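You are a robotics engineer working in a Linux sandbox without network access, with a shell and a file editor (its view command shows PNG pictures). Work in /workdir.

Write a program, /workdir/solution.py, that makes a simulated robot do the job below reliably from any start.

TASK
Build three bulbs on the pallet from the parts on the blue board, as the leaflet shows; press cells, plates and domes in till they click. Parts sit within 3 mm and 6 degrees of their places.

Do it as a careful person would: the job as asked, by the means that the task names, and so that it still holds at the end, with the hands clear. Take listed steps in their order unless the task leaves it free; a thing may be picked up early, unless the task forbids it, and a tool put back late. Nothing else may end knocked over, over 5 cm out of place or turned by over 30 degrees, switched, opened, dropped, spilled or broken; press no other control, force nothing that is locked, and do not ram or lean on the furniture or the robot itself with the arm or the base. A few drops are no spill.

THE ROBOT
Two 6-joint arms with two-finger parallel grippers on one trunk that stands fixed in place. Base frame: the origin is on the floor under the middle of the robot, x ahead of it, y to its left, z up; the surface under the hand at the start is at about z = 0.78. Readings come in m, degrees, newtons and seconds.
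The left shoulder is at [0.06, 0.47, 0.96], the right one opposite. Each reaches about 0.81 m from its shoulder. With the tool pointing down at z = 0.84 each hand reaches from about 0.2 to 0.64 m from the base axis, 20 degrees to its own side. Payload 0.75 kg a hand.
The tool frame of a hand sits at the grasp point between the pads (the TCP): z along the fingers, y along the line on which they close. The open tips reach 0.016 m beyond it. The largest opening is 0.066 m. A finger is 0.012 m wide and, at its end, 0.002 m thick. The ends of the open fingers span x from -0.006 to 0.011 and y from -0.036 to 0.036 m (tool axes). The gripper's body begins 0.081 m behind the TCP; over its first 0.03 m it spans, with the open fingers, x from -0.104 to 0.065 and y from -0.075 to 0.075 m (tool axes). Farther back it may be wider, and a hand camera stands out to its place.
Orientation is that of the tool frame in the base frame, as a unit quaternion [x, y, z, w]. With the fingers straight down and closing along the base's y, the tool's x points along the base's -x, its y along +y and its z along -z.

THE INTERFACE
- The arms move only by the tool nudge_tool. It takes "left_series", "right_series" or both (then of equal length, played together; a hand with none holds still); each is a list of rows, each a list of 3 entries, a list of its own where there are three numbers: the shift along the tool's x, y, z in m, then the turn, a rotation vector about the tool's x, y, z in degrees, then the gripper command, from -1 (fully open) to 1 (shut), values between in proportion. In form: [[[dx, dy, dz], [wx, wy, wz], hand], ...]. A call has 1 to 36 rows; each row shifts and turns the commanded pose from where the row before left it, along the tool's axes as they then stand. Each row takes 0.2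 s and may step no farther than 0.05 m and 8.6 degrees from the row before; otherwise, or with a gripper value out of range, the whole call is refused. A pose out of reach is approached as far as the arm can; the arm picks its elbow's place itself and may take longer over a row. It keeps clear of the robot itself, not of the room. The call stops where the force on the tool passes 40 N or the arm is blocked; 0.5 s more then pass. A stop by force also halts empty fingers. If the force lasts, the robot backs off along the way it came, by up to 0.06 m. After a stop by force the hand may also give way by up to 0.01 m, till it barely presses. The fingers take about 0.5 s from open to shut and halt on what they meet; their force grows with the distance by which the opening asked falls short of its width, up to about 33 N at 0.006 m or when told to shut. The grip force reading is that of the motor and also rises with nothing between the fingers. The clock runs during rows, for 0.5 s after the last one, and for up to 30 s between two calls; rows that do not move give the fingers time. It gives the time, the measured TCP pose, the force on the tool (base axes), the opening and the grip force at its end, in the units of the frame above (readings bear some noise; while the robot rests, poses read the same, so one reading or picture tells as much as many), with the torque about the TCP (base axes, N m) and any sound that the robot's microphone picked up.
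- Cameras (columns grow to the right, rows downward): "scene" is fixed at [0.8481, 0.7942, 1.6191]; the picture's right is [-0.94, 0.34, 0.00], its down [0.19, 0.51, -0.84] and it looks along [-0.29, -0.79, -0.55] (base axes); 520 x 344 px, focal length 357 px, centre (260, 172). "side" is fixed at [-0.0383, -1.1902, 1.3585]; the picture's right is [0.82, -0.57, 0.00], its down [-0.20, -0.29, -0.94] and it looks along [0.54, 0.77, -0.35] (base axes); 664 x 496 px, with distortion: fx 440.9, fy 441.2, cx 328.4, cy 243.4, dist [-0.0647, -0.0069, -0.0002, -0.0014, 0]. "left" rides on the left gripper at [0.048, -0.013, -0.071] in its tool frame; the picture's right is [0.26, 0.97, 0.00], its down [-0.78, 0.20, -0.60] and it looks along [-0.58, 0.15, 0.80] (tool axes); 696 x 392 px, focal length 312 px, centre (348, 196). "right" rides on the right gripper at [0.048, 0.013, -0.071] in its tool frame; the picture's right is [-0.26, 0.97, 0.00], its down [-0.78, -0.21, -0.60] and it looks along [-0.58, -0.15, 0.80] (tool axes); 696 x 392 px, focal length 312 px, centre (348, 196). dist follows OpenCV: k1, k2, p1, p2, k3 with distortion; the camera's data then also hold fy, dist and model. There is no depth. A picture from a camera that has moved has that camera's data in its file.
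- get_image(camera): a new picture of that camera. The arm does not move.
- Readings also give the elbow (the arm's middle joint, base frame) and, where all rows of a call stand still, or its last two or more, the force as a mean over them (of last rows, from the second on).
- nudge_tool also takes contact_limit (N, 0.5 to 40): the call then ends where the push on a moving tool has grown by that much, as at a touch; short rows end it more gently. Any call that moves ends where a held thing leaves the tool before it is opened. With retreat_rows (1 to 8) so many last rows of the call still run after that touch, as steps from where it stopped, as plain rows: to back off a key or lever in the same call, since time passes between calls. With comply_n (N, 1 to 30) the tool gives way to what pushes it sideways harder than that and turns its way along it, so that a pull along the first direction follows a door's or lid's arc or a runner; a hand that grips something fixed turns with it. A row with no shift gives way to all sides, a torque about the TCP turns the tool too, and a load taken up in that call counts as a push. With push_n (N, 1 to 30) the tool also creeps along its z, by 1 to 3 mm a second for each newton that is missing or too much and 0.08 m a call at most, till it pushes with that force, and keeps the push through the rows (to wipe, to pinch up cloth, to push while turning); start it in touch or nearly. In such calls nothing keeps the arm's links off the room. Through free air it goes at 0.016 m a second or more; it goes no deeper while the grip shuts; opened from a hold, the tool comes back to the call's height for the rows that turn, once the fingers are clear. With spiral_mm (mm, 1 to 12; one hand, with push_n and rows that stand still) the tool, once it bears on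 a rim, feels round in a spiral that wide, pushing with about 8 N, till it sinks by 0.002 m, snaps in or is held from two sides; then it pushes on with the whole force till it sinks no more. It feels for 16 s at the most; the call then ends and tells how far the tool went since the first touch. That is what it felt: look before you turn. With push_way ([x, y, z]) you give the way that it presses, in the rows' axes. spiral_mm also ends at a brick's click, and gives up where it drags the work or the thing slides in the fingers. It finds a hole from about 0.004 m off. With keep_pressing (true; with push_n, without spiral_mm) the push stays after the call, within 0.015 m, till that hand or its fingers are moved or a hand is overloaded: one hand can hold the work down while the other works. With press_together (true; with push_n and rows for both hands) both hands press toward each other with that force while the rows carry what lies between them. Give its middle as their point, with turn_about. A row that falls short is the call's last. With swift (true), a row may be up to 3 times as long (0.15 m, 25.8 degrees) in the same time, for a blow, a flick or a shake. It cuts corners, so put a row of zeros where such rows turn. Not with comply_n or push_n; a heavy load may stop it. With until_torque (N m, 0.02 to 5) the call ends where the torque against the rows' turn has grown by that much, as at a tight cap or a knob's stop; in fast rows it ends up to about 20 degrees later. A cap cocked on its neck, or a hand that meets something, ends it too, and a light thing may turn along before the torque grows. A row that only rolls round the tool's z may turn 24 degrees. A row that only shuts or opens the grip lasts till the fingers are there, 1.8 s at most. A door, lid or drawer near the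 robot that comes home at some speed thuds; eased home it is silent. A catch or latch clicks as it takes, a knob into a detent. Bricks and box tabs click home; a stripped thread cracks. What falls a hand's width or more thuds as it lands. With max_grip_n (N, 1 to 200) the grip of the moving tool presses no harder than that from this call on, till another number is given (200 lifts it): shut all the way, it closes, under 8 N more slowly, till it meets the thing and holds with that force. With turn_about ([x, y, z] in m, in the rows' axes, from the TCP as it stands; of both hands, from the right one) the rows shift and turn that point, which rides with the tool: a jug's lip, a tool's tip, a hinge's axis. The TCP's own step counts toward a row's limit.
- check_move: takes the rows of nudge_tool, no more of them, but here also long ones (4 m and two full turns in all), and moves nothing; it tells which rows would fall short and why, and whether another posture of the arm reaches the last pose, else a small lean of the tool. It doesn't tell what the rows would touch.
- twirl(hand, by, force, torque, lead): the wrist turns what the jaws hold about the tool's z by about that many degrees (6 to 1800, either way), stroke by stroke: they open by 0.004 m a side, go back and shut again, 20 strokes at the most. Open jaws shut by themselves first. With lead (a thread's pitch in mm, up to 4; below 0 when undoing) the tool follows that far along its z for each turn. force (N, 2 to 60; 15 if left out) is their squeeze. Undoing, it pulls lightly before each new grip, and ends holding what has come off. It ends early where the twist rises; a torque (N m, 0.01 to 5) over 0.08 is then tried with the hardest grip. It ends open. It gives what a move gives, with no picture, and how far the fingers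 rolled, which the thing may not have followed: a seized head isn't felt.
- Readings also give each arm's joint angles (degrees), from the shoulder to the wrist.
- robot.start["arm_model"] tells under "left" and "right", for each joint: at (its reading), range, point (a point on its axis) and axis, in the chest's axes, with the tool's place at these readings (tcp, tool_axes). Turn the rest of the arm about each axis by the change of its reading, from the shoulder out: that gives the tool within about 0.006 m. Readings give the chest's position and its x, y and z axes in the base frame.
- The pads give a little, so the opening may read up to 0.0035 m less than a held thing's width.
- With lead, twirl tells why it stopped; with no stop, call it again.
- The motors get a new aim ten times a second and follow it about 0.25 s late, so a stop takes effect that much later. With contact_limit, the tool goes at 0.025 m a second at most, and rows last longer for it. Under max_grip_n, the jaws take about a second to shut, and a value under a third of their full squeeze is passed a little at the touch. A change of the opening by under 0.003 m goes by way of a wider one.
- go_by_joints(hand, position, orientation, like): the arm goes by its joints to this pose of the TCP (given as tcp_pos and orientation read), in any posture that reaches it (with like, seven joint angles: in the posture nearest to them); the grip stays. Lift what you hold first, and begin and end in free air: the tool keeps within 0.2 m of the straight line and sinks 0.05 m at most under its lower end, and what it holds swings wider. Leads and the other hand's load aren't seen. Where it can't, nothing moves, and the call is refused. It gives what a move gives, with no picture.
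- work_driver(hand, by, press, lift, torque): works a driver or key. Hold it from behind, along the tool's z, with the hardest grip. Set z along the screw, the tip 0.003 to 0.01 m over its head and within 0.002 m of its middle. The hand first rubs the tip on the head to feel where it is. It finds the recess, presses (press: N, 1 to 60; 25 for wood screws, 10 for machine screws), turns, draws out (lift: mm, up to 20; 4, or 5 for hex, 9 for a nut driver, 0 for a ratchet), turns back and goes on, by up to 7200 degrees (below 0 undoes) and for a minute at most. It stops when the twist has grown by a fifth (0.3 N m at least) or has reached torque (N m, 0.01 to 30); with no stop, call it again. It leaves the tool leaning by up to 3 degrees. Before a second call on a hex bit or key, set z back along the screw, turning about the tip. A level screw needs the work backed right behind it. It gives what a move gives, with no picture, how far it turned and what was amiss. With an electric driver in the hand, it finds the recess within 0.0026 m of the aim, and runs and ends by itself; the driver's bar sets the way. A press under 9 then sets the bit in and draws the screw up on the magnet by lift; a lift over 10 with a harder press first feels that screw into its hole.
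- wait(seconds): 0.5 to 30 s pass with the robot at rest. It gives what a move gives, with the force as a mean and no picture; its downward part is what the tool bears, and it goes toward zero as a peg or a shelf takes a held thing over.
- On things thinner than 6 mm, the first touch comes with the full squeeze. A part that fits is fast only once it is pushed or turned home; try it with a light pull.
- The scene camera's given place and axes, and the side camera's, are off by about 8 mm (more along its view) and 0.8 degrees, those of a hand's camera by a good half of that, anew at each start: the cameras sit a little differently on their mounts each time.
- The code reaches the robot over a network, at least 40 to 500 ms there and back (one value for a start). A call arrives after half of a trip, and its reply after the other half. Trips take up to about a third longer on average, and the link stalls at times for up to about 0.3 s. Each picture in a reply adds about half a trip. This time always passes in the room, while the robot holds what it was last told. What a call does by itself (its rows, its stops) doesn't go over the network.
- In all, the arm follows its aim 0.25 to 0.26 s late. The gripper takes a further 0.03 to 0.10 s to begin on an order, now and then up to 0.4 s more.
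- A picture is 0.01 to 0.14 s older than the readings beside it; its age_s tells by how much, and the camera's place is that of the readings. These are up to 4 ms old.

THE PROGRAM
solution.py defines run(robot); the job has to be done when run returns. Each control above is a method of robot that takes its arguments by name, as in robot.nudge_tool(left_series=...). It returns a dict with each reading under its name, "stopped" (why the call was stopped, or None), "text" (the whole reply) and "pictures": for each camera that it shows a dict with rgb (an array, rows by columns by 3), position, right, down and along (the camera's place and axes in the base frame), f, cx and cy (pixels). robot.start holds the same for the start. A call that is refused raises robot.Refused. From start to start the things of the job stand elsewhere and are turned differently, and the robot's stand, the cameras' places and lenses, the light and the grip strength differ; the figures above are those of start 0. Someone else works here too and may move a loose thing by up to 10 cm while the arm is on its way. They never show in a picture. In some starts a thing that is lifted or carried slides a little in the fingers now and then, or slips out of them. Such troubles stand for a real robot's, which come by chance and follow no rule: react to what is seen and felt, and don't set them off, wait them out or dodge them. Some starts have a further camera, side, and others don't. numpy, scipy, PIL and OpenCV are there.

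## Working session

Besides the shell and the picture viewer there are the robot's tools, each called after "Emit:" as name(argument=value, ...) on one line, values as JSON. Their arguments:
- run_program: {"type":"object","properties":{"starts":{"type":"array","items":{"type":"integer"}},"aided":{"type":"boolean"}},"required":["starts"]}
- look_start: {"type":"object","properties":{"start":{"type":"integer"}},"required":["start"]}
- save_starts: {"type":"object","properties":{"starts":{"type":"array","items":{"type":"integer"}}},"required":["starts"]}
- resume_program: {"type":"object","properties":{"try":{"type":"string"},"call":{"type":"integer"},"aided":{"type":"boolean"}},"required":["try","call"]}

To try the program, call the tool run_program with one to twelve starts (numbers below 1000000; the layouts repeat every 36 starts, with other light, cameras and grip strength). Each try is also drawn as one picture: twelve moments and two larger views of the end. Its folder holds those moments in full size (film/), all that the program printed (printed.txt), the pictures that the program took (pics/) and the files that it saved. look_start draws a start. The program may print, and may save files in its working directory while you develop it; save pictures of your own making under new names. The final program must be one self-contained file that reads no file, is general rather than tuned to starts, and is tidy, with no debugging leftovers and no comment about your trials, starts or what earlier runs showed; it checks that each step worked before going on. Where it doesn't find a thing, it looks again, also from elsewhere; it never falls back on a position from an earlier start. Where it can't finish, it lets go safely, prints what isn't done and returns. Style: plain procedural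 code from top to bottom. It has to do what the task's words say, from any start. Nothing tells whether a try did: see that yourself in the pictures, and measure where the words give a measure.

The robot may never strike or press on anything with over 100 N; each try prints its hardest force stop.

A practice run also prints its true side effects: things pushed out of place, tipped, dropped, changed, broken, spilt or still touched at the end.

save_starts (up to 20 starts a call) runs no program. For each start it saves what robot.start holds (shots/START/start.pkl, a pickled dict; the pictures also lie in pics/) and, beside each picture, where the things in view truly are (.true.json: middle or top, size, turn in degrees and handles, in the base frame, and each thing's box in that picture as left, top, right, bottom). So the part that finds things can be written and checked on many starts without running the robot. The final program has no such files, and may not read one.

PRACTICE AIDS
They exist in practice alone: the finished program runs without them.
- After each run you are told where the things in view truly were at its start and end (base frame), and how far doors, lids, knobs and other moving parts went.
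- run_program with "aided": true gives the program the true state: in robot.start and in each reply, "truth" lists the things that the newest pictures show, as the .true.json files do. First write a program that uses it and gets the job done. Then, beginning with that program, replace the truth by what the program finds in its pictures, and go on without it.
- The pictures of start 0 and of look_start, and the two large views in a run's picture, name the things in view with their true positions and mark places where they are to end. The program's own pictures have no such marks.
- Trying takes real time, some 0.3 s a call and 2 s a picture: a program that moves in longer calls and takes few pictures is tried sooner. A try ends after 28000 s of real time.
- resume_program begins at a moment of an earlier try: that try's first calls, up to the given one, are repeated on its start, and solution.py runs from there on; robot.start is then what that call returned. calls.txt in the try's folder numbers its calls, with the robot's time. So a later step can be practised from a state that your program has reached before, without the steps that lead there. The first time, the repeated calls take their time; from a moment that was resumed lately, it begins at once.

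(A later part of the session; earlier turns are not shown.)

```bash
cd /workdir; cat src/3_parts.py
```

```text
# ---------------------------------------------------------------- the parts' shapes

KINDS = ("housing", "cell", "plate", "dome")

# Each part is a turned body: its (radius, height) from the foot up, in mm.
PROFILES = {
    "housing": [(11.8, 0), (11.9, 8.3), (15.4, 8.5), (16.9, 20), (18.3, 27), (19.7, 33), (21.5, 39.5), (23.7, 46),
                (26.4, 52.5), (29.45, 59), (31.95, 64.5), (33.05, 67.5), (33.45, 71.9)],
    "cell": [(8.8, 1.1), (9.1, 1.7), (9.1, 20.6), (11, 20.7), (11, 24.7), (9.1, 24.8), (9.1, 64.7), (8.3, 65.5)],
    "plate": [(29.85, 0.4), (29.85, 1.4), (5.3, 1.6), (5.3, 15)],
    "dome": [(30, 0), (30, 3.4), (32.9, 3.5), (33.1, 8.2), (32.4, 14.1), (30.4, 20), (27.4, 25.9), (23.3, 30.8),
             (18.2, 34.8), (12.6, 38), (6.4, 39.9), (1, 40.6)]}
# Further edges on them: radius, height, the way in which the part's colour fades, the way they face.
MARKS = {
    "housing": [(33.45, 71.9, 1, 0, 0, 1), (31.45, 71.9, -1, 0, 0, 1), (10, 0, -1, 0, 0, -1)],
    "cell": [(11, 20.7, 0, 1, 1, 0), (9.1, 24.8, 1, -1, 1, 0), (9.2, 52.2, 0, 1, 1, 0), (9.2, 58.6, 0, -1, 1, 0)],
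    "plate": [(5.3, 1.6, -1, 1, 1, 0)],
    "dome": []}
# The heights at which a part's outline has another colour than the part.
OFF_COLOUR = {"housing": [], "cell": [(19.5, 26), (51.5, 59.3)], "plate": [(1.55, 16)], "dome": []}
COLOUR = {"housing": "white", "cell": "blue", "plate": "white", "dome": "white"}
DOME_CENTRE = 0.008 * UP
# The inside of a housing: heights, and the radii there.
BORE = ((0.011, 0.042, 0.058, 0.0649, 0.065), (0.0125, 0.02, 0.026, 0.026, 0.031))
CONTRAST = {"white": 0.27, "blue": 0.6}
# By how many pixels a bright thing's blurred outline lies outside the true one.
GLARE = {"white": 0.4, "blue": 0.0}
# The share of a part's outline that lies on edges in good pictures.
USUAL_SUPPORT = {"housing": 0.78, "cell": 0.62, "plate": 0.88, "dome": 0.86}


def build_shape(kind):
    corners = np.array([(0, PROFILES[kind][0][1])] + PROFILES[kind] + [(0, PROFILES[kind][-1][1])], float) / 1000
    spans = np.diff(corners, axis=0)
    normals = unit(spans[:, ::-1] * [1, -1])
    sides = [np.r_[start + share * span, normal] for start, span, normal in zip(corners, spans, normals)
             for count in [int(span[1] / 0.0025)] for share in (np.arange(count) + 0.5) / max(count, 1)]
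    return {"corners": corners[1:-1], "normals": normals, "sides": np.array(sides), "height": corners[-1, 1],
            "radius": corners[:, 0].max(), "middle": UP * corners[-1, 1] / 2,
            "discs": np.r_[corners[1:-1], np.array(sides)[:, :2]],
            "marks": np.array(MARKS[kind], float).reshape(-1, 6) * [0.001, 0.001, 1, 1, 1, 1]}


SHAPES = {kind: build_shape(kind) for kind in KINDS}


def revolved(pairs, ways):
    """Points or directions from their (outward, upward) parts and level outward ways."""
    return pairs[..., :1] * ways + pairs[..., 1:2] * UP


def outline(kind, eye):
    """The edges of a part as seen from a point in its own frame: points on them, and there
    the normals of the planes through edge and eye, on the side where the part's colour fades."""
    shape = SHAPES[kind]
    ways = spokes(60 if shape["radius"] > 0.02 else 28)
    rings = revolved(shape["corners"][:, None], ways)
    below, above = [revolved(normals[:, None], ways) for normals in (shape["normals"][:-1], shape["normals"][1:])]
    under, over = [((eye - rings) * faces).sum(-1, keepdims=True) for faces in (below, above)]
    turning = (under * over < 0)[..., 0]
    sides = shape["sides"]
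    cosines = (sides[:, 0] - sides[:, 3] / sides[:, 2] * (eye[2] - sides[:, 1])) / (np.hypot(*eye[:2]) + 1e-9)
    sides, swing = sides[abs(cosines) < 1], np.arccos(cosines[abs(cosines) < 1])
    angles = np.arctan2(eye[1], eye[0]) + np.r_[swing, -swing]
    sides, grazed = np.r_[sides, sides], np.stack([np.cos(angles), np.sin(angles), 0 * angles], -1)
    points = np.r_[rings[turning], revolved(sides[:, :2], grazed)]
    planes = np.r_[(abs(over) * below + abs(under) * above)[turning], revolved(sides[:, 2:], grazed)]
    keep = ~covered(shape, points, eye, behind=True)
    for low, high in OFF_COLOUR[kind]:
        keep &= (points[:, 2] < low / 1000) | (points[:, 2] > high / 1000)
    marks, fading, facing = [revolved(shape["marks"][:, None, k:k + 2], ways).reshape(-1, 3) for k in (0, 2, 4)]
    across = unit(np.cross(eye - marks, np.cross(UP, marks)))
    across *= np.sign((across * fading).sum(1, keepdims=True))
    shown = ((unit(eye - marks) * facing).sum(1) > 0.15) & ~covered(shape, marks, eye, behind=False)
    return np.r_[points[keep], marks[shown]], np.r_[unit(planes[keep]), across[shown]]


def covered(shape, points, eye, behind):
    """Which lines of sight pass through the body before these points, or also behind them."""
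    rays = eye - points
    shares = (shape["discs"][:, 1] - points[:, 2:]) / np.where(abs(rays[:, 2:]) < 1e-6, 1e-6, rays[:, 2:])
    radii = np.hypot(points[:, :1] + shares * rays[:, :1], points[:, 1:2] + shares * rays[:, 1:2])
    return ((radii < shape["discs"][:, 0] - 0.0003) & (behind | (shares > 1e-3)) & (shares < 1)).any(1)


def surface(kind, count=16):
    """Points all over a part, in its own frame."""
    return revolved(SHAPES[kind]["discs"][:, None], spokes(count)).reshape(-1, 3)


def gap_to_part(part, points):
    """About how far points are from a part; below zero inside it."""
    local = apply(inverse(part["pose"]), points)
    out, up = np.hypot(local[..., 0], local[..., 1]), local[..., 2]
    radii, heights = SHAPES[part["kind"]]["corners"].T
    beside = out - np.interp(up, heights, radii)
    gap = np.maximum(beside, np.maximum(-up, up - heights[-1]))
    if part["kind"] in ("plate", "dome"):
        over = up - np.interp(out, radii[:0:-1], heights[:0:-1])
        gap = np.where(over > 0, np.minimum(gap, np.maximum(over, beside + radii.min() - radii.max())), gap)
    if part["kind"] == "housing":
        gap = np.maximum(gap, np.minimum(np.interp(up, *BORE) - out, up - BORE[0][0]))
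    return gap


def middle(part):
    return apply(part["pose"], SHAPES[part["kind"]]["middle"])


def tilt(frame):
    return angle_between(frame[:3, 2], UP)


# ---------------------------------------------------------------- fitting parts to pictures

def board_colour(views):
    """The colour of the board in one camera: the measure for its other colours."""
    xs, ys = np.meshgrid(np.linspace(-0.11, 0.11, 30), np.linspace(-0.37, 0.37, 90))
    grid = np.stack([xs, ys, np.full_like(xs, BOARD_Z)], -1)
    colours = [sample(view["rgb"], project(view, grid))[sample(view["free"], project(view, grid)) > 0]
               for view in views]
    return np.median(np.vstack(colours), axis=0)


def add_colours(view, board):
    """Keep how white and how cell-blue a picture is, measured by the board's colour, and the masks
    of what is white, of what is green and of what has one of a cell's colours."""
    red, green, blue = np.moveaxis((smooth(view) / board).astype(np.float32), 2, 0)
    view.update(white=0.25 * red + 0.16 * blue, blue=blue - red)
    is_green = green > 1.2 * np.maximum(red, blue)
    view["masks"] = {"white": (view["white"] > 0.42) & (blue < 0.72 * red), "green": is_green,
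                     "blue": ((red < 0.6 * blue) | is_green) & (np.maximum(green, blue) > 0.3)}


def seen_outline(kind, place, view):
    """A part's outline in a picture: points, their planes' normals, pixels, and normals in the picture."""
    points, planes = outline(kind, apply(inverse(place), view["frame"][:3, 3]))
    points, planes = apply(place, points), planes @ place[:3, :3].T
    return points, planes, project(view, points), unit(planes @ view["frame"][:3, :2])


def edge_evidence(kind, place, pivot, view, reach):
    """For each point of a part's outline in a picture: by how many pixels it misses an edge,
    whether there is one, and how the miss grows as the part shifts and turns about the pivot."""
    frame, free = view["frame"], view["free"]
    points, planes, pixels, normals = seen_outline(kind, place, view)
    depths = (points - frame[:3, 3]) @ frame[:3, 2]
    seen = (sample(free, pixels + 2 * normals) * sample(free, pixels - 2 * normals) > 0) & (depths > 0.03)
    if not seen.any():
        return NO_EVIDENCE
    points, planes, pixels, normals = points[seen], planes[seen], pixels[seen], normals[seen]
    edges, found = seek_edges(view[COLOUR[kind]], free, pixels, normals, reach, 0.15 * CONTRAST[COLOUR[kind]])
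    gains = view["f"] / depths[seen] / length(planes @ frame[:3, :2])
    return (((pixels - edges) * normals).sum(1) + GLARE[COLOUR[kind]], found,
            gains[:, None] * np.c_[planes, np.radians(np.cross(points - apply(place, pivot), planes))])


def fit_part(kind, guess, views, reaches, sizes=(0.01, 0.01, 0.01, 15, 15, 15), pivot=None):
    """Move a part from a guess, which is good to about these sizes, onto the edges in the pictures.
    Gives the part, with the number of outline points in view and the share that lie on edges."""
    pivot = SHAPES[kind]["middle"] if pivot is None else pivot
    start = guess @ pose(pivot)
    current, stiffness = start, 1 / np.array(sizes, float) ** 2
    for reach in reaches:
        place = current @ pose(-pivot)
        evidence = [NO_EVIDENCE] + [edge_evidence(kind, place, pivot, view, reach) for view in views]
        misses, found, jacobian = map(np.concatenate, zip(*evidence))
        weights = found * trust(misses, 1.5 * reach) / max(1.0, reach / 3) ** 2
        normal = np.diag(stiffness) + jacobian.T @ (weights[:, None] * jacobian)
        pull = stiffness * step_between(current, start) - jacobian.T @ (weights * misses)
        current = nudged(current, np.linalg.solve(normal, pull))
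    allowed = np.maximum(1.2, 0.0006 * length(jacobian[:, :3]))
    return {"kind": kind, "pose": current @ pose(-pivot), "seen": len(misses),
            "support": float((found * np.exp(-(misses / allowed) ** 2)).sum() / max(len(misses), 1))}


def views_of(views, place, radius=0.03):
    """The pictures that show some of the surroundings of a place, those that show most first."""
    ring = circle(place, radius, 12)
    shown = [sample(view["free"], project(view, ring)).mean() / length(view["frame"][:3, 3] - place)
             for view in views]
    return [views[k] for k in np.argsort(shown)[::-1] if shown[k] > 0.5]


# ---------------------------------------------------------------- finding parts

WORK_AREA = ((-0.16, 0.29), (-0.55, 0.56))

# How parts show from above: kind, the heights and the two radii of a ring that has the part's colour
# from all sides, and the ways to lie there as (tilt, height of the middle, number of directions).
SIGNS = [("housing", (0.852, 0.86), (0.026, 0.033), [(0, 0.821, 1)]),
         ("cell", (0.792, 0.805, 0.825), (0.0, 0.009),
          [(0, 0.8123, 1), (0, 0.8203, 1), (45, 0.81, 20), (90, 0.793, 20)]),
         ("plate", (0.783, 0.791, 0.799), (0.012, 0.03), [(0, 0.801, 1)]),
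         ("dome", (0.79, 0.802, 0.815), (0.0, 0.033), [(0, 0.808, 1), (180, 0.806, 1)]),
         ("housing", (0.797, 0.81), (0.0, 0.024), [(75, 0.806, 20), (180, 0.821, 1)])]


def colour_share(views, masks, points):
    """For each point, the share of the pictures that show it in which it lies on the mask."""
    votes, seen = 0.0, 0.0
    for view, mask in zip(views, masks):
        pixels = project(view, points)
        free = sample(view["free"], pixels)
        votes, seen = votes + sample(mask.view(np.uint8), pixels) * free, seen + free
    return votes / (seen + 0.1)


def likely_spots(views, masks, heights, radii):
    """The middles of rings that lie on the masks from all sides, with little of them around."""
    cell = 0.003
    grid = np.stack(np.meshgrid(*[np.arange(*span, cell) for span in WORK_AREA], heights, indexing="ij"), -1)
    votes = (colour_share(views, masks, grid) ** 2).astype(np.float32)
    distance = cell * np.hypot(*np.mgrid[-16:17, -16:17])
    ring, around = (distance >= radii[0]) & (distance <= radii[1]), abs(distance - radii[1] - 0.007) < 0.005
    strength = cv2.filter2D(votes, -1, ring / ring.sum() - around / around.sum(), borderType=cv2.BORDER_CONSTANT)
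    level, strength = strength.argmax(2), strength.max(2)
    peaks = np.argwhere((strength == ndimage.maximum_filter(strength, 7)) & (strength > 0.15))
    return [grid[i, j, level[i, j]] for i, j in sorted(peaks, key=lambda peak: -strength[tuple(peak)])]


def flipped(frame, about):
    return frame @ turned_about(about, [180, 0, 0])


def merit(part):
    """How sure it is that a fitted part is there: about 1 for a real one."""
    likely = 0.8 if tilt(part["pose"]) > 120 else 1.0
    return likely * part["support"] / USUAL_SUPPORT[part["kind"]] * part["seen"] / (part["seen"] + 10)


def is_resting(part):
    return MAT_Z - 0.007 < apply(part["pose"], surface(part["kind"]))[:, 2].min() < PALLET_Z + 0.012


def shows_capacitor(part, views):
    points = apply(part["pose"], np.vstack([circle(UP * height, 0.0045, 8) for height in (0.004, 0.008, 0.012)]))
    return colour_share(views, [view["white"] < 0.5 for view in views], points).mean() > 0.3


def slid_into_place(kind, guess, views, span):
    """The guess slid to where the part's colour fades most across its outline, and how much it does."""
    steps = np.arange(-span, span + 0.001, 0.0025)
    shifts = np.stack(np.meshgrid(steps, steps, [0.0]), -1).reshape(-1, 3)
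    centre = apply(guess, SHAPES[kind]["middle"])
    fading, count = 0.0, 10.0
    for view in views:
        pixels, normals = [column[::3] for column in seen_outline(kind, guess, view)[2:]]
        pixels = pixels + (project(view, centre + shifts) - project(view, centre))[:, None]
        inner, outer = pixels - 2.5 * normals, pixels + 2.5 * normals
        free = sample(view["free"], inner) * sample(view["free"], outer)
        fall = sample(view[COLOUR[kind]], inner) - sample(view[COLOUR[kind]], outer)
        fading = fading + (np.clip(fall / CONTRAST[COLOUR[kind]], -0.3, 1) * free).sum(1)
        count = count + free.sum(1)
    return (fading / count).max(), shifted(guess, shifts[np.argmax(fading / count)])


def face_circuit_board(part, views):
    """Spin a cell's frame so that its x points to the green circuit board on its side."""
    masks = [view["masks"]["green"] for view in views]
    board = np.array([(0.0105, y, z) for y in (-0.006, 0, 0.006) for z in (0.032, 0.04, 0.046, 0.06, 0.065, 0.07)])
    frames = [part["pose"] @ pose(rotation=turn([0, 0, spin])) for spin in range(0, 360, 10)]
    green = colour_share(views, masks, np.array([apply(frame, board) for frame in frames])).mean(1)
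    part.update(pose=frames[np.argmax(ndimage.uniform_filter1d(green, 5, mode="wrap"))], sided=True)


def ground(points):
    """The height of the mat, the board or the holder under each point."""
    tops = [np.where(length(points[:, :2] - xy) < radius, top, MAT_Z) for xy, radius, top in HOLDERS]
    return np.max(tops + [np.where(on_board(points), BOARD_Z, MAT_Z)], axis=0)


def laid_to_rest(part):
    """A dome's outline tells only roughly how it leans; it lies as low as the ground under its rim allows."""
    if part["kind"] == "dome":
        centre = apply(part["pose"], DOME_CENTRE)
        rim = revolved(SHAPES["dome"]["corners"][[0, 2], None], spokes(90)).reshape(-1, 3)
        falls = (np.linspace(0, 0.4, 21)[:, None, None] * spokes(36)).reshape(-1, 3)
        axis = UP + falls[np.argmin((ground(centre + rim) - rim[:, 2] + falls @ rim.T).max(1))]
        if angle_between(axis, part["pose"][:3, 2]) < 11:
            part["pose"] = pose(centre, turn_onto(UP, axis)) @ pose(-DOME_CENTRE)
    return part


def best_fit(kind, spot, ways, views):
    """The best fit of a part that stands or lies in one of these ways near a spot."""
    guesses = []
    for lean, height, count in ways:
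        frames = [pose([*spot[:2], height], turn([0, 0, yaw]) @ turn([0, lean, 0])) @ pose(-SHAPES[kind]["middle"])
                  for yaw in np.arange(count) * 360 / count]
        slid = [slid_into_place(kind, frame, views[:5], 0.03 if count > 1 else 0.01) for frame in frames]
        guesses += [guess for _, guess in sorted(slid, key=lambda pair: pair[0])[-2:]]
    parts = [fit_part(kind, guess, views, reaches)
             for guess in guesses for reaches in ((9, 7, 5, 3, 2, 2), (4, 3, 2, 2))]
    part = max(parts, key=lambda part: merit(part) * is_resting(part))
    if kind == "plate" and not shows_capacitor(part, views):
        part["pose"] = flipped(part["pose"], 0.0009 * UP)
    if kind == "cell":
        face_circuit_board(part, views)
    return laid_to_rest(dict(part, views=views))


def overlap(one, other):
    """Whether two parts would be in the same place."""
    reach = sum(0.006 if part["kind"] == "cell" else 0.02 for part in (one, other))
    ends = [apply(part["pose"], np.linspace(0.3, 1.7, 5)[:, None] * SHAPES[part["kind"]]["middle"])[:, :2]
            for part in (one, other)]
    return length(ends[0][:, None] - ends[1]).min() < reach


def is_vacant(job, spot, parts):
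    """Whether neither a fixed thing nor one of these parts stands over a spot."""
    return gaps(dict(job, parts=[]), np.array([[*spot[:2], 0.815]]))[0] > 0 and all(
        length((spot - middle(part))[:2]) > SHAPES[part["kind"]]["radius"] for part in parts)


def find_parts(job, views, wanted, known):
    """The parts that the pictures seem to show beside the known ones, the surest first.
    The search for a kind ends once the wanted number of them is sure."""
    found = []
    for kind, heights, radii, ways in SIGNS:
        masks, tries = [view["masks"][COLOUR[kind]] for view in views], 0
        for spot in likely_spots(views, masks, heights, radii) if wanted[kind] else []:
            sure = apart([part for part in found if merit(part) > 0.85], known)
            if tries == 10 or sum(part["kind"] == kind for part in sure) >= wanted[kind]:
                break
            near = views_of(views, spot)[:8]
            if near and is_vacant(job, spot, sure + known):
                part, tries = best_fit(kind, spot, ways, near), tries + 1
                coloured = colour_share(views, masks, apply(part["pose"], surface(kind))).mean()
                if merit(part) > 0.4 and is_resting(part) and coloured > 0.3:
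                    found.append(part)
    return apart(found, known)


def apart(parts, known):
    """Those of the parts that have their place to themselves, or are the surest there."""
    kept = []
    for part in sorted(parts, key=merit, reverse=True):
        if not any(overlap(part, other) for other in kept + known):
            kept.append(part)
    return kept


# ---------------------------------------------------------------- the leaflet

LEAFLET_HALF, LEAFLET_LEAN = 0.21, 27.0


def leaflet_pose(x, y, yaw):
    """The pose of the middle of the leaflet's foot; z runs up its face and x into it."""
    return pose([x, y, MAT_Z], turn([0, 0, yaw]) @ turn([0, LEAFLET_LEAN, 0]))


def gap_to_box(points, low, high):
    beyond = [np.maximum(low[k] - points[..., k], points[..., k] - high[k]) for k in range(3)]
    return np.maximum(np.maximum(beyond[0], beyond[1]), beyond[2])


def gap_to_leaflet(leaflet, points):
    return gap_to_box(apply(inverse(leaflet), points), (0, -LEAFLET_HALF, -0.1), (0.2, LEAFLET_HALF, 0.3))


def contrast_across(views, points, outwards):
    """How much whiter the pictures are on the inner side of these points than on the outer."""
    total = 0.0
    for view in views:
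        inner, outer = [project(view, points + sense * 0.002 * outwards) for sense in (-1, 1)]
        fall = np.clip(sample(view["white"], inner) - sample(view["white"], outer), -0.1, 0.3)
        total = total + (fall * sample(view["free"], inner) * sample(view["free"], outer)).sum(-1)
    return total


def find_leaflet(views):
    along, up = np.linspace(-LEAFLET_HALF, LEAFLET_HALF, 40), np.linspace(0, 0.2, 20)
    points = np.array([(0, y, 0) for y in along] + [(0, side * LEAFLET_HALF, z) for side in (-1, 1) for z in up])
    outwards = np.array([(-0.7, 0, -0.7)] * 40 + [(0, -1, 0)] * 20 + [(0, 1, 0)] * 20)
    best = np.array([0.16, 0.0, 0.0])
    for reach, count in (((0.05, 0, 8), (41, 1, 21)), ((0, 0.15, 0), (1, 101, 1)), ((0.003, 0.004, 0.5), (7, 7, 5))):
        guesses = best + np.stack(np.meshgrid(*map(np.linspace, -np.array(reach), reach, count)), -1).reshape(-1, 3)
        frames = [leaflet_pose(*guess) for guess in guesses]
        scores = contrast_across(views, np.array([apply(frame, points) for frame in frames]),
                                 np.array([outwards @ frame[:3, :3].T for frame in frames]))
        best = guesses[np.argmax(scores)]
    return leaflet_pose(*best)
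```

```bash
cd /workdir; cat dbg.py stub.py pl.py off.py lg; ls runs/041_start212 | head -50; X="look pic|trace|settle|bear |arrive" W=190 ./lg 041_start212 80 260 | head -120
```

```text
"""development harness: logs, checkpoints and truth comparison round core.py"""
import core,pickle,time,sys,os,resource
from core import *
np.set_printoptions(precision=1,suppress=True,linewidth=170,floatmode='fixed')
NAMES={'white housing':'housing','wired cell':'cell','light plate':'plate','opal dome':'dome'}
LOG=open('log.txt','w')
def log(*a): print(*a,file=LOG,flush=True)
class Counted:
    def __init__(s,robot,n=0): s.r=robot;s.n=n;s.start=robot.start;s.truth=robot.start.get('truth');s.Refused=robot.Refused;s.pics=0;s.t=0
    def __getattr__(s,k):
        f=getattr(s.r,k)
        def g(**a):
            if s.n>=S.get('cap',800): raise SystemError('call cap')
            r=f(**a);s.n+=1;s.t=r.get('t',s.t)
            if k=='get_image': s.truth=r.get('truth');s.pics+=1;jumps(s.truth,r)
            if r.get('stopped') or r.get('heard'): log('      call',s.n,k,{q:v for q,v in a.items() if 'series' not in q and q!='push_way'},'stopped:',r.get('stopped'),'heard:',r.get('heard'))
            if 'out of reach' in r.get('text',''): log('      call',s.n,'REACH',r['text'].split('arm can:')[1].split('\n')[0][:110])
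            return r
        return g
S={}
def jumps(T,r):
    seen=S.setdefault('seen',{})
    for t in T or []:
        if 'centre' not in t or 'b0' not in S or not (t['name'] in NAMES or t['name'] in('bulb pallet','blue kit board','bulb leaflet')): continue
        c=np.array(t['centre'])-S['b0'];L=seen.setdefault(t['name'],[]);job=S.get('job')
        if job and any(job[h]['held'] and np.linalg.norm(tool_pose(job,h)[:3,3]-c)<.075 for h in HANDS): continue
        if not any(np.linalg.norm(c-d)<(.006 if t['name'] in NAMES else .0025) for d in L):
            L.append(c)
            if job and not (t['name'] in NAMES and np.hypot(*(np.array(SOCKETS)-c)[:,:2].T).min()<.003): log('      NEW',t['name'],c*1000,'tilt',t['tilt'],'yaw',t['yaw'])
def truth_of(job,part):
    T=job['robot'].truth
    if not T or 'b0' not in S: return ''
    m=middle(part) if part['kind']!='cell' else apply(part['pose'],UP*.037)
    L=[t for t in T if NAMES.get(t['name'])==part['kind']]
    if not L: return 'no truth'
    t=min(L,key=lambda t:np.linalg.norm(np.array(t['centre'])-S['b0']-m))
    return 'err %s tilt %.1f/%d foot %.0f'%((m-(np.array(t['centre'])-S['b0']))*1000,tilt(part['pose']),t['tilt'],t['foot_top_z'][0]*1000)
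def wrap(name):
    def deco(f):
        old=getattr(core,name)
        setattr(core,name,lambda *a,**k:f(old,*a,**k))
    return deco
def checkpoint(job):
    n=job['robot'].n;j={k:v for k,v in job.items() if k not in('reply','robot')};j['reply']={k:v for k,v in job['reply'].items() if k!='pictures'}
    j['parts']=[dict(p) for p in job['parts']]
    for p in j['parts']:
        ids=[]
        for v in p.get('views',[]):
            if 'file' not in v:
                S['nv']=S.get('nv',0)+1;v['file']=os.path.abspath('view_%d_%d.pkl'%(n,S['nv']))
                pickle.dump({k:x for k,x in v.items() if k not in('masks','white','blue','clear')},open(v['file'],'wb'))
            ids.append(v['file'])
        p['views']=ids
    pickle.dump((j,S.get('b0')),open('ck_%d.pkl'%n,'wb'))
def load_ck(path,views=True):
    job,S['b0']=pickle.load(open(path,'rb'));cache={}
    for p in job['parts']:
        if not views: p['views']=[]
        for f in p['views']:
            if f not in cache: cache[f]=v=pickle.load(open(f,'rb'));add_colours(v,job[v['hand']]['board'])
        p['views']=[cache[f] for f in p['views']]
    if S['b0'] is None: del S['b0']
    return job
@wrap('do_next')
def _(old,job):
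    checkpoint(job);log('STEP call',job['robot'].n,'t %.0f'%job['robot'].t,'cpu %.0f'%time.process_time());S['job']=job
    return old(job)
@wrap('take_stock')
def _(old,job,views,least):
    old(job,views,least);S['job']=job
    log('stock',' | '.join('%s %s t%.0f m%.2f'%(p['kind'][0],(middle(p)[:2]*1000).round().astype(int),tilt(p['pose']),merit(p)) for p in job['parts'] if 'socket' not in p))
    for name,L in S.get('seen',{}).items():
        for c in L if name in NAMES and 'first' not in S else []:
            if not any(p['kind']==NAMES[name] and np.linalg.norm(middle(p)-c)<.012 for p in job['parts']): log('  MISSED',name,c*1000)
    S['first']=1
@wrap('pick_up')
def _(old,job,plan):
    g=plan['grasp'];t=plan['target']
    log('  PLAN',plan['hand'],g['kind'],'w%.0f lean %d h%.0f cost %.1f'%(g['width']*1000,g['lean'],g['spot'][2]*1000,plan['cost']),'from',plan['part']['pose'][:3,3]*1000,'t%.0f'%tilt(plan['part']['pose']),'to',t.get('socket',t['pose'][:3,3]*1000),'t%.0f'%tilt(t['pose']),'wrist',np.array(posture(job[plan['hand']],plan['pick']))*[1000,1,1,1],np.array(posture(job[plan['hand']],plan['put']))*[1000,1,1,1])
    r=old(job,plan);log('  picked',r);return r
@wrap('look')
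def _(old,job,hand):
    e=tool_pose(job,hand);v=old(job,hand);S['last']=v
    log('    look pic',job['robot'].pics,'call',job['robot'].n,'marks',S.get('marks'),'shift',step_between(e,tool_pose(job,hand))[:3]*1000);return v
@wrap('learn_errors')
def _(old,*a):
    S['marks']=old(*a);return S['marks']
@wrap('fit_part')
def _(old,*a,**k):
    r=old(*a,**k);S.get('fits',[]).append(r);return r
@wrap('refit')
def _(old,part,view,*a,**k):
    p=part['pose'];r=old(part,view,*a,**k)
    log('    refit',part['kind'],r,'merit %.2f'%(merit(part) if 'support' in part else 0),'moved',step_between(p,aligned(p,part['pose']))*[1000,1000,1000,1,1,1],'foot',part['pose'][:3,3]*1000,truth_of(S['job'],part));return r
@wrap('check_hold')
def _(old,job,hand):
    h=job[hand]['held'];p=h['pose'];S['fits']=[];r=old(job,hand);F=S.pop('fits');fit=max(F,key=lambda f:merit(f)+.08*(f is F[0]));w=dict(h,pose=held_pose(job,hand))
    log('    hold pic %d merit %.2f seen %d open %.1f'%(job['robot'].pics,merit(fit),fit['seen'],opening(job,hand)*1000),'moved',step_between(p,aligned(p,h['pose']))*[1000,1000,1000,1,1,1],truth_of(job,w));return r
@wrap('settle')
def _(old,job,hand,target,point,*a,**k):
    n=job['robot'].n;S['trace']=[miss_at(job,hand,target,point)];r=old(job,hand,target,point,*a,**k)
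    R=turn([0,0,outward(job[hand],target[:3,3])]);log('    trace',' '.join('%.1f,%.1f,%.1f'%tuple(m[:3]@R*1000) for m in S['trace']))
    log('    settle',r,job['robot'].n-n,'calls miss',miss_at(job,hand,target,point)*[1000,1000,1000,1,1,1],'z %.1f'%(apply(tool_pose(job,hand),point)[2]*1000));return r
@wrap('travel')
def _(old,job,hand,target):
    r=old(job,hand,target);m=miss_at(job,hand,target,FINGERTIP);S.setdefault('arr',[]).append(length(m[:3]))
    log('    arrive',hand[0],m*[1000,1000,1000,1,1,1],'bias',job[hand]['bias']);return r
@wrap('advance')
def _(old,job,hand,target,point,*a,**k):
    r=old(job,hand,target,point,*a,**k);S.setdefault('trace',[]).append(miss_at(job,hand,target,point));return r
@wrap('bear_down')
def _(old,job,hand,target,point,force):
    r=old(job,hand,target,point,force);R=turn([0,0,outward(job[hand],tool_pose(job,hand)[:3,3])])
    log('    bear',force,'miss',miss_at(job,hand,target,point)[:3]@R*1000,'F',np.array(job['reply'][hand+'_ft_force'])@R);return r
@wrap('put_in')
def _(old,job,plan):
    r=old(job,plan);log('  PUT',plan['target']['kind'],'aim',(plan['aim']-plan['target']['pose'][:3,3])[:2]*1000,r,'foot',(held_pose(job,plan['hand'])-plan['target']['pose'])[:3,3]*1000,'open %.1f'%(opening(job,plan['hand'])*1000));return r
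@wrap('fit_on_seat')
def _(old,job,kind,socket,views):
    iis=core.is_in_seat;core.is_in_seat=lambda q,t:(S.update(raw=dict(q)),iis(q,t))[1]
    r=old(job,kind,socket,views);core.is_in_seat=iis;p=dict(r,pose=S['raw']['pose']);log('    onseat',kind,socket,'views',len(p['views']),'merit %.2f'%merit(p),'socket' in p,(p['pose']-seat(job,kind,socket)['pose'])[:3,3]*1000,'tilt %.1f'%tilt(p['pose']),truth_of(job,p) if merit(p)>.6 and 'robot' in job else '');return r
@wrap('look_closely')
def _(old,job,place):
    log('  CLOSE',place*1000,'from pic',job['robot'].pics+1);return old(job,place)
@wrap('press_home')
def _(old,job,part):
    old(job,part);log('  PRESS',part['kind'],part['home'])
@wrap('survey')
def _(old,job):
    log('  SURVEY from pic',job['robot'].pics+1);old(job)
@wrap('inspect')
def _(old,job):
    checkpoint(job);log('INSPECT call',job['robot'].n,'from pic',job['robot'].pics+1);return old(job)
@wrap('straighten')
def _(old,job,dome,centre):
    log('  STRAIGHTEN',dome['socket'],centre*1000);return old(job,dome,centre)
@wrap('follow_pallet')
def _(old,job,views):
    old(job,views);log('  pallet',(apply(job['pallet'],SOCKETS[1])-SOCKETS[1])[:2]*1000,'yaw %.2f'%turn_vector(job['pallet'][:3,:3])[2])
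@wrap('calibrate')
def _(old,arm,views):
    r=old(arm,views);log('  calibrate',r,arm['errors'][:6]);return r
@wrap('set_grip')
def _(old,job,hand,grip,**k):
    r=old(job,hand,grip,**k)
    if k: log('    grip %.1f'%(opening(job,hand)*1000))
    return r
def upgrade(job):
    job.setdefault('misses',0);job.setdefault('failed',[]);job.setdefault('pressed',[]);job.setdefault('random',np.random.default_rng(0));job.setdefault('surveys',0);job.setdefault('in doubt',False)
    for h in HANDS:
        if 'lens' not in job[h]:
            v=dict(rgb=np.zeros((392,696,3),np.uint8),f=312.,centre=np.array([347.5,195.5]));v['free']=free_of_fingers(v,job[h]['mount'],.066);job[h]['lens']=v
def summary(job):
    print('END',' '.join('%s%d'%(k[0],sum(bool(p.get('home')) for p in seated(job,k))) for k in KINDS),'calls',job['robot'].n,'t %.0f cpu %.0f'%(job['robot'].t,time.process_time()),'MB',resource.getrusage(resource.RUSAGE_SELF).ru_maxrss//1024)
def run(robot,resume=None,steps=None):
    if steps:
        st=core.do_next;c=iter(range(99));core.do_next=lambda job:st(job) if next(c)<steps else checkpoint(job) or log('STOP call',job['robot'].n)
    T=robot.start.get('truth')
    if T and not resume: S['b0']=np.array([t for t in T if t['name']=='blue kit board'][0]['centre'][:2]+[0]);jumps(T,None);log('board',S['b0']*1000)
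    if resume:
        job=load_ck('/workdir/runs/%s/ck_%d.pkl'%resume);job['robot']=Counted(robot,resume[1]);S['job']=job
        upgrade(job);core.new_job=lambda r:job;core.set_up=lambda j:True
    try: core.run(Counted(robot))
    finally:
        if 'job' in S: summary(S['job'])
import sys; sys.path.insert(0,'/workdir')
import dbg
def run(robot): dbg.run(robot)
"""offline: plan whole jobs with perfect execution. pl.py RUN_start:ck ..."""
import sys,time
from off import *
from multiprocessing import Pool
def simulate(job,name):
    o=['== %s'%name];t0=time.process_time();l=[]
    for it in range(30):
        k=kind_due(job)
        if k is None: break
        m=plan_rescue(job,k) or (plan_move(job,k) if loose(job,k) else None)
        if not m: l.append('NONE(%s %s)'%(k,[((middle(p)[:2]*1000).round(),int(tilt(p['pose']))) for p in loose(job,k)]));break
        g=m['grasp'];T=m['target']
        l.append('%s%s%s%s>%s L%d c%.0f'%(g['kind'][0].upper(),m['hand'][0],'n' if g['width']==.064 else '',' t%d'%tilt(m['part']['pose']) if tilt(m['part']['pose'])>25 else '',T.get('socket','(%d,%d%s)'%(*(T['pose'][:2,3]*1000),' lying' if tilt(T['pose'])>45 else '')),g['lean'],m['cost']))
        forget(job,m['part']);new=dict(T,home=True,views=[])
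        if m['part'].get('sided') and 'socket' not in T: new.update(pose=m['put']@inverse(m['pick'])@m['part']['pose'],sided=True)
        job['parts'].append(new)
    return '%s %.0fs: '%(name,time.process_time()-t0)+' | '.join(l)
def one(a):
    r,n=a.split(':');job=dbg.load_ck('/workdir/runs/%s/ck_%s.pkl'%(r,n),False);dbg.upgrade(job)
    return simulate(job,'%2d %s'%(int(r.split('start')[1])%36,r))
if __name__=='__main__':
    cv2.setNumThreads(1)
    for o in Pool(2).imap(one,sys.argv[1:]): print(o,flush=True)
"""offline helpers: rebuild views from a run's pictures"""
import sys,pickle,glob,os,json
os.chdir('/workdir/v');sys.path.insert(0,'/workdir')
import dbg,core,geo
from core import *
from PIL import Image
np.set_printoptions(precision=1,suppress=True,linewidth=170,floatmode='fixed')
def rundir(r): return glob.glob('/workdir/runs/%s'%r)[0]
def ck(r,n):
    job=dbg.load_ck('%s/ck_%d.pkl'%(rundir(r),n));dbg.upgrade(job);return job
def view_of(job,r,num,width=.066):
    f=glob.glob('%s/pics/%03d_*.png'%(rundir(r),num))[0];hand=f[:-4].split('_')[-1];arm=job[hand]
    pic=json.load(open(f[:-4]+'.json'));pic['rgb']=np.array(Image.open(f).convert('RGB'))
    v=make_view(pic,None);v.update(hand=hand,width=width,read=picture_pose(pic)@inverse(arm['read_mount']))
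    v.update(frame=camera_pose(arm,v),free=free_of_fingers(v,arm['mount'],width));add_colours(v,arm['board']);return v
def draw(v,parts,s=3,crop=None,r=.055,size=400):
    im=cv2.resize(v['rgb'],None,fx=s,fy=s,interpolation=cv2.INTER_CUBIC)
    for p in parts:
        P,_=outline(p['kind'],apply(inverse(p['pose']),v['frame'][:3,3]))
        for u in (project(v,apply(p['pose'],P))+.5)*s-.5: cv2.circle(im,tuple(int(round(a)) for a in u),max(1,s-1),(255,0,0),-1)
    if crop is not None:
        u=project(v,crop)*s;R=int(r*v['f']/((crop-v['frame'][:3,3])@v['frame'][:3,2])*s)
        im=cv2.resize(cv2.getRectSubPix(im,(2*R,2*R),(float(u[0]),float(u[1]))),(size,size),interpolation=cv2.INTER_AREA)
    return im
def pic(job,r,k,width=.066):
    """k-th picture (1-based) of a run"""
    f=sorted(glob.glob('%s/pics/*.png'%rundir(r)),key=lambda f:int(os.path.basename(f).split('_')[0]))
    f=[g for g in f if int(os.path.basename(g).split('_')[0])>0]
    return view_of(job,r,int(os.path.basename(f[k-1]).split('_')[0]),width)
def pics(job,r,a,b): return [pic(job,r,k) for k in range(a,b+1)]
def crops(V,c,parts=(),r=.05,size=200):
    out=[]
    for v in V:
        u=project(v,c)
        if 0<u[0]<696 and 0<u[1]<392 and sample(v['free'],u[None])[0]: out.append(draw(v,parts,2,c,r,size))
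    return out
#!/bin/bash
# lg RUN_start [from [to]] : short log between call numbers
awk -v a=${2:-0} -v b=${3:-9999} '/^STEP/{n=$3} n>=a&&n<=b' /workdir/runs/$1/log.txt | grep -vE "${X:-look pic|trace}" | cut -c1-${W:-190}
calls.txt
ck_131.pkl
ck_134.pkl
ck_175.pkl
ck_178.pkl
ck_219.pkl
ck_230.pkl
ck_271.pkl
ck_301.pkl
ck_343.pkl
ck_385.pkl
ck_427.pkl
ck_54.pkl
ck_87.pkl
ck_90.pkl
film
film.png
log.txt
pics
printed.txt
solution.py
view_131_29.pkl
view_131_30.pkl
view_131_31.pkl
view_131_32.pkl
view_131_33.pkl
view_131_34.pkl
view_131_35.pkl
view_131_36.pkl
view_131_37.pkl
view_131_38.pkl
view_131_39.pkl
view_131_40.pkl
view_131_41.pkl
view_131_42.pkl
view_131_43.pkl
view_131_44.pkl
view_131_45.pkl
view_131_46.pkl
view_131_47.pkl
view_131_48.pkl
view_175_49.pkl
view_175_50.pkl
view_175_51.pkl
view_175_52.pkl
view_175_53.pkl
view_175_54.pkl
view_175_55.pkl
view_175_56.pkl
view_175_57.pkl
STEP call 87 t 225 cpu 34
  PLAN left housing w64 lean 65 h42 cost 17.2 from [135.3 300.6 780.6] t1 to [-90.0 324.0 788.0] t0 wrist [536.2 -90.2  38.5 112.5] [ 448.6   77.2   67.3 -133.1]
    refit housing False merit 0.89 moved [0.0 0.0 0.0 0.0 0.0 0.0] foot [135.3 300.6 780.6] err [-0.1 -0.4  0.6] tilt 0.5/0 foot 780
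  picked False
STEP call 90 t 241 cpu 38
  SURVEY from pic 33
  pallet [-0.0  0.0] yaw 0.04
    onseat housing 1 views 6 merit 0.16 False [-0.1  2.3  7.6] tilt 15.1 
    onseat housing 2 views 6 merit 0.15 False [-4.4  1.4 12.3] tilt 15.7 
stock h [-107   50] t0 m1.00 | h [135 301] t1 m0.95 | c [-132  220] t1 m0.99 | c [-42 357] t1 m0.96 | c [-10 185] t0 m0.95 | p [ -88 -273] t1 m1.00 | p [-106 -191] t0 m0.98 | p [-70 -35] t0 
STEP call 131 t 337 cpu 48
  PLAN left housing w64 lean 65 h42 cost 19.8 from [135.4 300.3 780.5] t1 to [-90.0 324.0 788.0] t0 wrist [ 576.7   75.1   55.9 -102.2] [ 449.7   77.3   67.2 -133.0]
    refit housing False merit 0.95 moved [0.0 0.0 0.0 0.0 0.0 0.0] foot [135.4 300.3 780.5] err [-0.1 -0.4  0.4] tilt 0.8/0 foot 780
  picked False
STEP call 134 t 360 cpu 52
  SURVEY from pic 54
  pallet [0.0 0.1] yaw 0.03
    onseat housing 1 views 6 merit 0.18 False [-3.4 -3.6  8.2] tilt 16.4 
    onseat housing 2 views 6 merit 0.12 False [ 3.1  1.4 11.0] tilt 17.7 
stock h [-107   50] t0 m0.96 | h [135 301] t1 m0.92 | c [-132  220] t0 m1.03 | c [-10 185] t1 m0.99 | c [-42 357] t0 m0.94 | p [ -88 -273] t1 m0.96 | p [-106 -191] t0 m0.96 | p [-70 -35] t0 
STEP call 175 t 464 cpu 64
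  PLAN left housing w64 lean 65 h42 cost 19.9 from [135.4 300.3 780.4] t1 to [-90.0 324.0 788.0] t0 wrist [537.7 -90.7  38.8 112.9] [ 449.8   77.3   67.2 -133.0]
    refit housing False merit 0.92 moved [0.0 0.0 0.0 0.0 0.0 0.0] foot [135.4 300.3 780.4] err [ 0.0 -0.5  0.3] tilt 0.8/0 foot 780
  picked False
STEP call 178 t 489 cpu 67
  SURVEY from pic 75
  pallet [0.1 0.1] yaw 0.03
    onseat housing 1 views 6 merit 0.14 False [5.9 2.6 7.4] tilt 18.0 
    onseat housing 2 views 6 merit 0.16 False [ 6.9 -0.4  7.7] tilt 18.6 
stock h [-107   50] t0 m0.99 | h [135 301] t1 m0.96 | c [-42 357] t1 m1.00 | c [-132  220] t0 m0.99 | c [-10 185] t0 m0.97 | p [ -88 -273] t1 m0.98 | p [-106 -191] t1 m0.98 | p [-70 -35] t0 
STEP call 219 t 580 cpu 78
  PLAN left housing w64 lean 65 h42 cost 19.9 from [135.4 300.4 780.5] t1 to [-90.0 324.0 788.0] t0 wrist [ 510.2  117.4   24.6 -130.1] [ 450.1   77.3   67.2 -133.0]
    refit housing True merit 0.91 moved [ 0.0 -0.1  0.2 -0.2 -0.0 -0.0] foot [135.4 300.3 780.7] err [ 0.0 -0.4  0.7] tilt 0.8/0 foot 780
    grip 0.0
  picked False
STEP call 230 t 624 cpu 81
  SURVEY from pic 96
      NEW white housing [184.0 283.0 803.0] tilt 73 yaw -100.0
  pallet [0.1 0.1] yaw 0.02
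    onseat housing 1 views 6 merit 0.14 False [1.5 2.3 7.7] tilt 15.4 
    onseat housing 2 views 6 merit 0.16 False [ 2.0 -0.2  9.4] tilt 15.2 
stock h [-107   50] t0 m0.98 | h [184 283] t73 m0.89 | c [-132  220] t1 m1.00 | c [-10 185] t1 m0.98 | c [-42 357] t0 m0.93 | p [ -88 -273] t1 m0.98 | p [-106 -191] t0 m0.97 | p [-70 -35] t0
```

```bash
cd /workdir; X="zzz" W=190 ./lg 041_start212 219 229 | head -60; X="zzz" W=190 ./lg 041_start212 87 89 | head; X="look pic|trace|settle|bear |arrive|onseat|pallet" W=190 ./lg 041_start212 230 460 | head -60;  X="look pic|trace|settle|bear |arrive|onseat|pallet" W=400 ./lg 041_start212 0 86 | head -30
```

```text
STEP call 219 t 580 cpu 78
    arrive r [ 0.2 -2.0 -2.1 -0.9  0.5 -0.3] bias [ 0.1 -0.6  1.3 -0.4 -1.8  0.0]
  PLAN left housing w64 lean 65 h42 cost 19.9 from [135.4 300.4 780.5] t1 to [-90.0 324.0 788.0] t0 wrist [ 510.2  117.4   24.6 -130.1] [ 450.1   77.3   67.2 -133.0]
    arrive l [14.0 -6.0 18.5 -1.4 -3.8  1.1] bias [-0.3 -0.1 -1.3  1.0  0.7 -1.1]
    look pic 95 call 222 marks (39, 53) shift [-0.5  0.4 -0.0]
    refit housing True merit 0.91 moved [ 0.0 -0.1  0.2 -0.2 -0.0 -0.0] foot [135.4 300.3 780.7] err [ 0.0 -0.4  0.7] tilt 0.8/0 foot 780
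    trace 54.1,17.4,0.2 44.3,16.6,-19.1 18.2,3.4,-5.4 9.5,2.1,-2.1 2.8,0.2,0.1 0.3,0.3,0.2
    settle True 5 calls miss [ 0.4  0.1  0.2 -0.1  0.3 -0.4] z 821.7
    grip 0.0
  picked False
STEP call 87 t 225 cpu 34
    arrive r [-0.5 -1.6 -2.7 -0.2  1.2 -0.5] bias [-0.3 -0.7  1.0 -0.2 -1.5 -0.0]
  PLAN left housing w64 lean 65 h42 cost 17.2 from [135.3 300.6 780.6] t1 to [-90.0 324.0 788.0] t0 wrist [536.2 -90.2  38.5 112.5] [ 448.6   77.2   67.3 -133.1]
    arrive l [  5.9 -11.2  20.5  -2.9  -2.6  -1.6] bias [ 0.2 -0.4 -0.7 -2.2  0.1  2.1]
    look pic 32 call 90 marks (55, 120) shift [-0.7  1.6 -1.1]
    refit housing False merit 0.89 moved [0.0 0.0 0.0 0.0 0.0 0.0] foot [135.3 300.6 780.6] err [-0.1 -0.4  0.6] tilt 0.5/0 foot 780
  picked False
STEP call 230 t 624 cpu 81
  SURVEY from pic 96
      NEW white housing [184.0 283.0 803.0] tilt 73 yaw -100.0
stock h [-107   50] t0 m0.98 | h [184 283] t73 m0.89 | c [-132  220] t1 m1.00 | c [-10 185] t1 m0.98 | c [-42 357] t0 m0.93 | p [ -88 -273] t1 m0.98 | p [-106 -191] t0 m0.97 | p [-70 -35] t0
STEP call 271 t 715 cpu 96
  PLAN right housing w2 lean 0 h53 cost 0.0 from [-106.6   50.0  788.1] t0 to 2 t0 wrist [426.2  -0.3  57.1   0.9] [511.7   0.0  71.0   4.4]
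    refit housing True merit 1.04 moved [ 0.1  0.3 -0.2  0.2 -0.0  0.0] foot [-106.5   50.3  787.9] err [ 0.3  0.2 -0.1] tilt 0.3/0 foot 788
    grip 35.7
    hold pic 117 merit 0.76 seen 121 open 35.3 moved [-2.4 -0.8  0.1  1.0 -1.5 -0.0] err [ 1.6  0.1 -1.1] tilt 1.9/1 foot 827
  picked True
    hold pic 118 merit 0.62 seen 119 open 35.7 moved [ 0.1 -0.3  0.1  0.2  0.1  0.0] err [ 0.3 -0.3 -0.7] tilt 1.0/2 foot 855
  PUT housing aim [0.0 0.0] True foot [-1.3 -1.1  1.0] open 36.4
  CLOSE [ 58.1 -94.9 848.9] from pic 119
STEP call 301 t 800 cpu 98
  SURVEY from pic 122
stock h [185 283] t73 m0.88 | c [-132  220] t1 m1.02 | c [-42 357] t1 m0.99 | c [-10 185] t0 m0.96 | p [-70 -35] t0 m1.01 | p [-106 -191] t0 m0.97 | p [ -88 -273] t1 m0.97 | d [ 128 -377] t9
STEP call 343 t 901 cpu 112
  SURVEY from pic 142
stock h [184 283] t73 m0.88 | c [-42 357] t0 m1.06 | c [-132  220] t1 m1.03 | c [-10 185] t0 m0.98 | p [-70 -35] t1 m1.02 | p [-106 -191] t1 m1.01 | p [ -88 -273] t1 m0.96 | d [  15 -261] t0
STEP call 385 t 1005 cpu 125
  SURVEY from pic 162
stock h [185 283] t73 m0.90 | c [-132  220] t0 m1.06 | c [-10 185] t1 m0.98 | c [-42 357] t0 m0.96 | p [-70 -35] t0 m1.02 | p [-106 -191] t0 m0.99 | p [ -88 -273] t1 m0.96 | d [  33 -421] t0
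STEP call 427 t 1114 cpu 137
  SURVEY from pic 182
board [ 475.0 -250.0    0.0]
  calibrate True [ 1.6 -0.3  0.3  0.9  0.5  3.7]
  calibrate True [ 2.5  0.1 -0.1 -1.7 -1.2 -1.1]
stock h [-107   50] t1 m0.98 | h [ 62 210] t1 m0.94 | h [135 301] t1 m0.89 | c [-132  220] t0 m0.99 | c [-10 185] t1 m0.97 | c [-42 357] t0 m0.86 | p [-106 -191] t1 m0.99 | p [ -88 -273] t0 m0.95 | p [-70 -35] t180 m0.57 | d [ 128 -377] t9 m1.08 | d [  15 -261] t0 m1.07 | d [  33 -421] t0 m1.06
  MISSED light plate [-70.0 -35.0 804.0]
  CLOSE [-70.1 -35.0 791.6] from pic 23
stock h [-107   50] t1 m0.97 | h [ 62 210] t1 m0.94 | h [135 301] t1 m0.89 | c [-132  220] t0 m0.99 | c [-10 185] t1 m0.97 | c [-42 357] t0 m0.86 | p [-106 -191] t1 m0.96 | p [ -88 -273] t0 m0.95 | p [-70 -35] t0 m0.86 | d [ 128 -377] t9 m1.08 | d [  15 -261] t0 m1.06 | d [  33 -421] t0 m1.06
STEP call 54 t 136 cpu 32
  PLAN right housing w2 lean 30 h53 cost 2.6 from [ 62.6 210.2 788.3] t1 to 0 t0 wrist [552.5  -1.6  42.2   2.9] [486.0  -3.5  34.3   6.3]
    refit housing True merit 1.01 moved [-0.0 -0.0 -0.0  0.0  0.0  0.0] foot [ 62.6 210.2 788.3] err [ 0.3 -0.0  0.2] tilt 0.6/0 foot 788
    grip 35.0
    hold pic 27 merit 0.54 seen 143 open 35.7 moved [-0.1  0.6 -0.2 -0.2 -1.8  0.1] err [-1.3 -2.2 -1.0] tilt 2.8/1 foot 830
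  picked True
    hold pic 28 merit 0.40 seen 141 open 36.0 moved [0.0 0.0 0.0 0.0 0.0 0.0] err [-0.8  0.9  2.6] tilt 0.1/2 foot 861
    grip 36.7
  PUT housing aim [0.0 0.0] True foot [-0.9  0.1  4.1] open 37.4
  CLOSE [ 58.0  95.0 848.9] from pic 29
```

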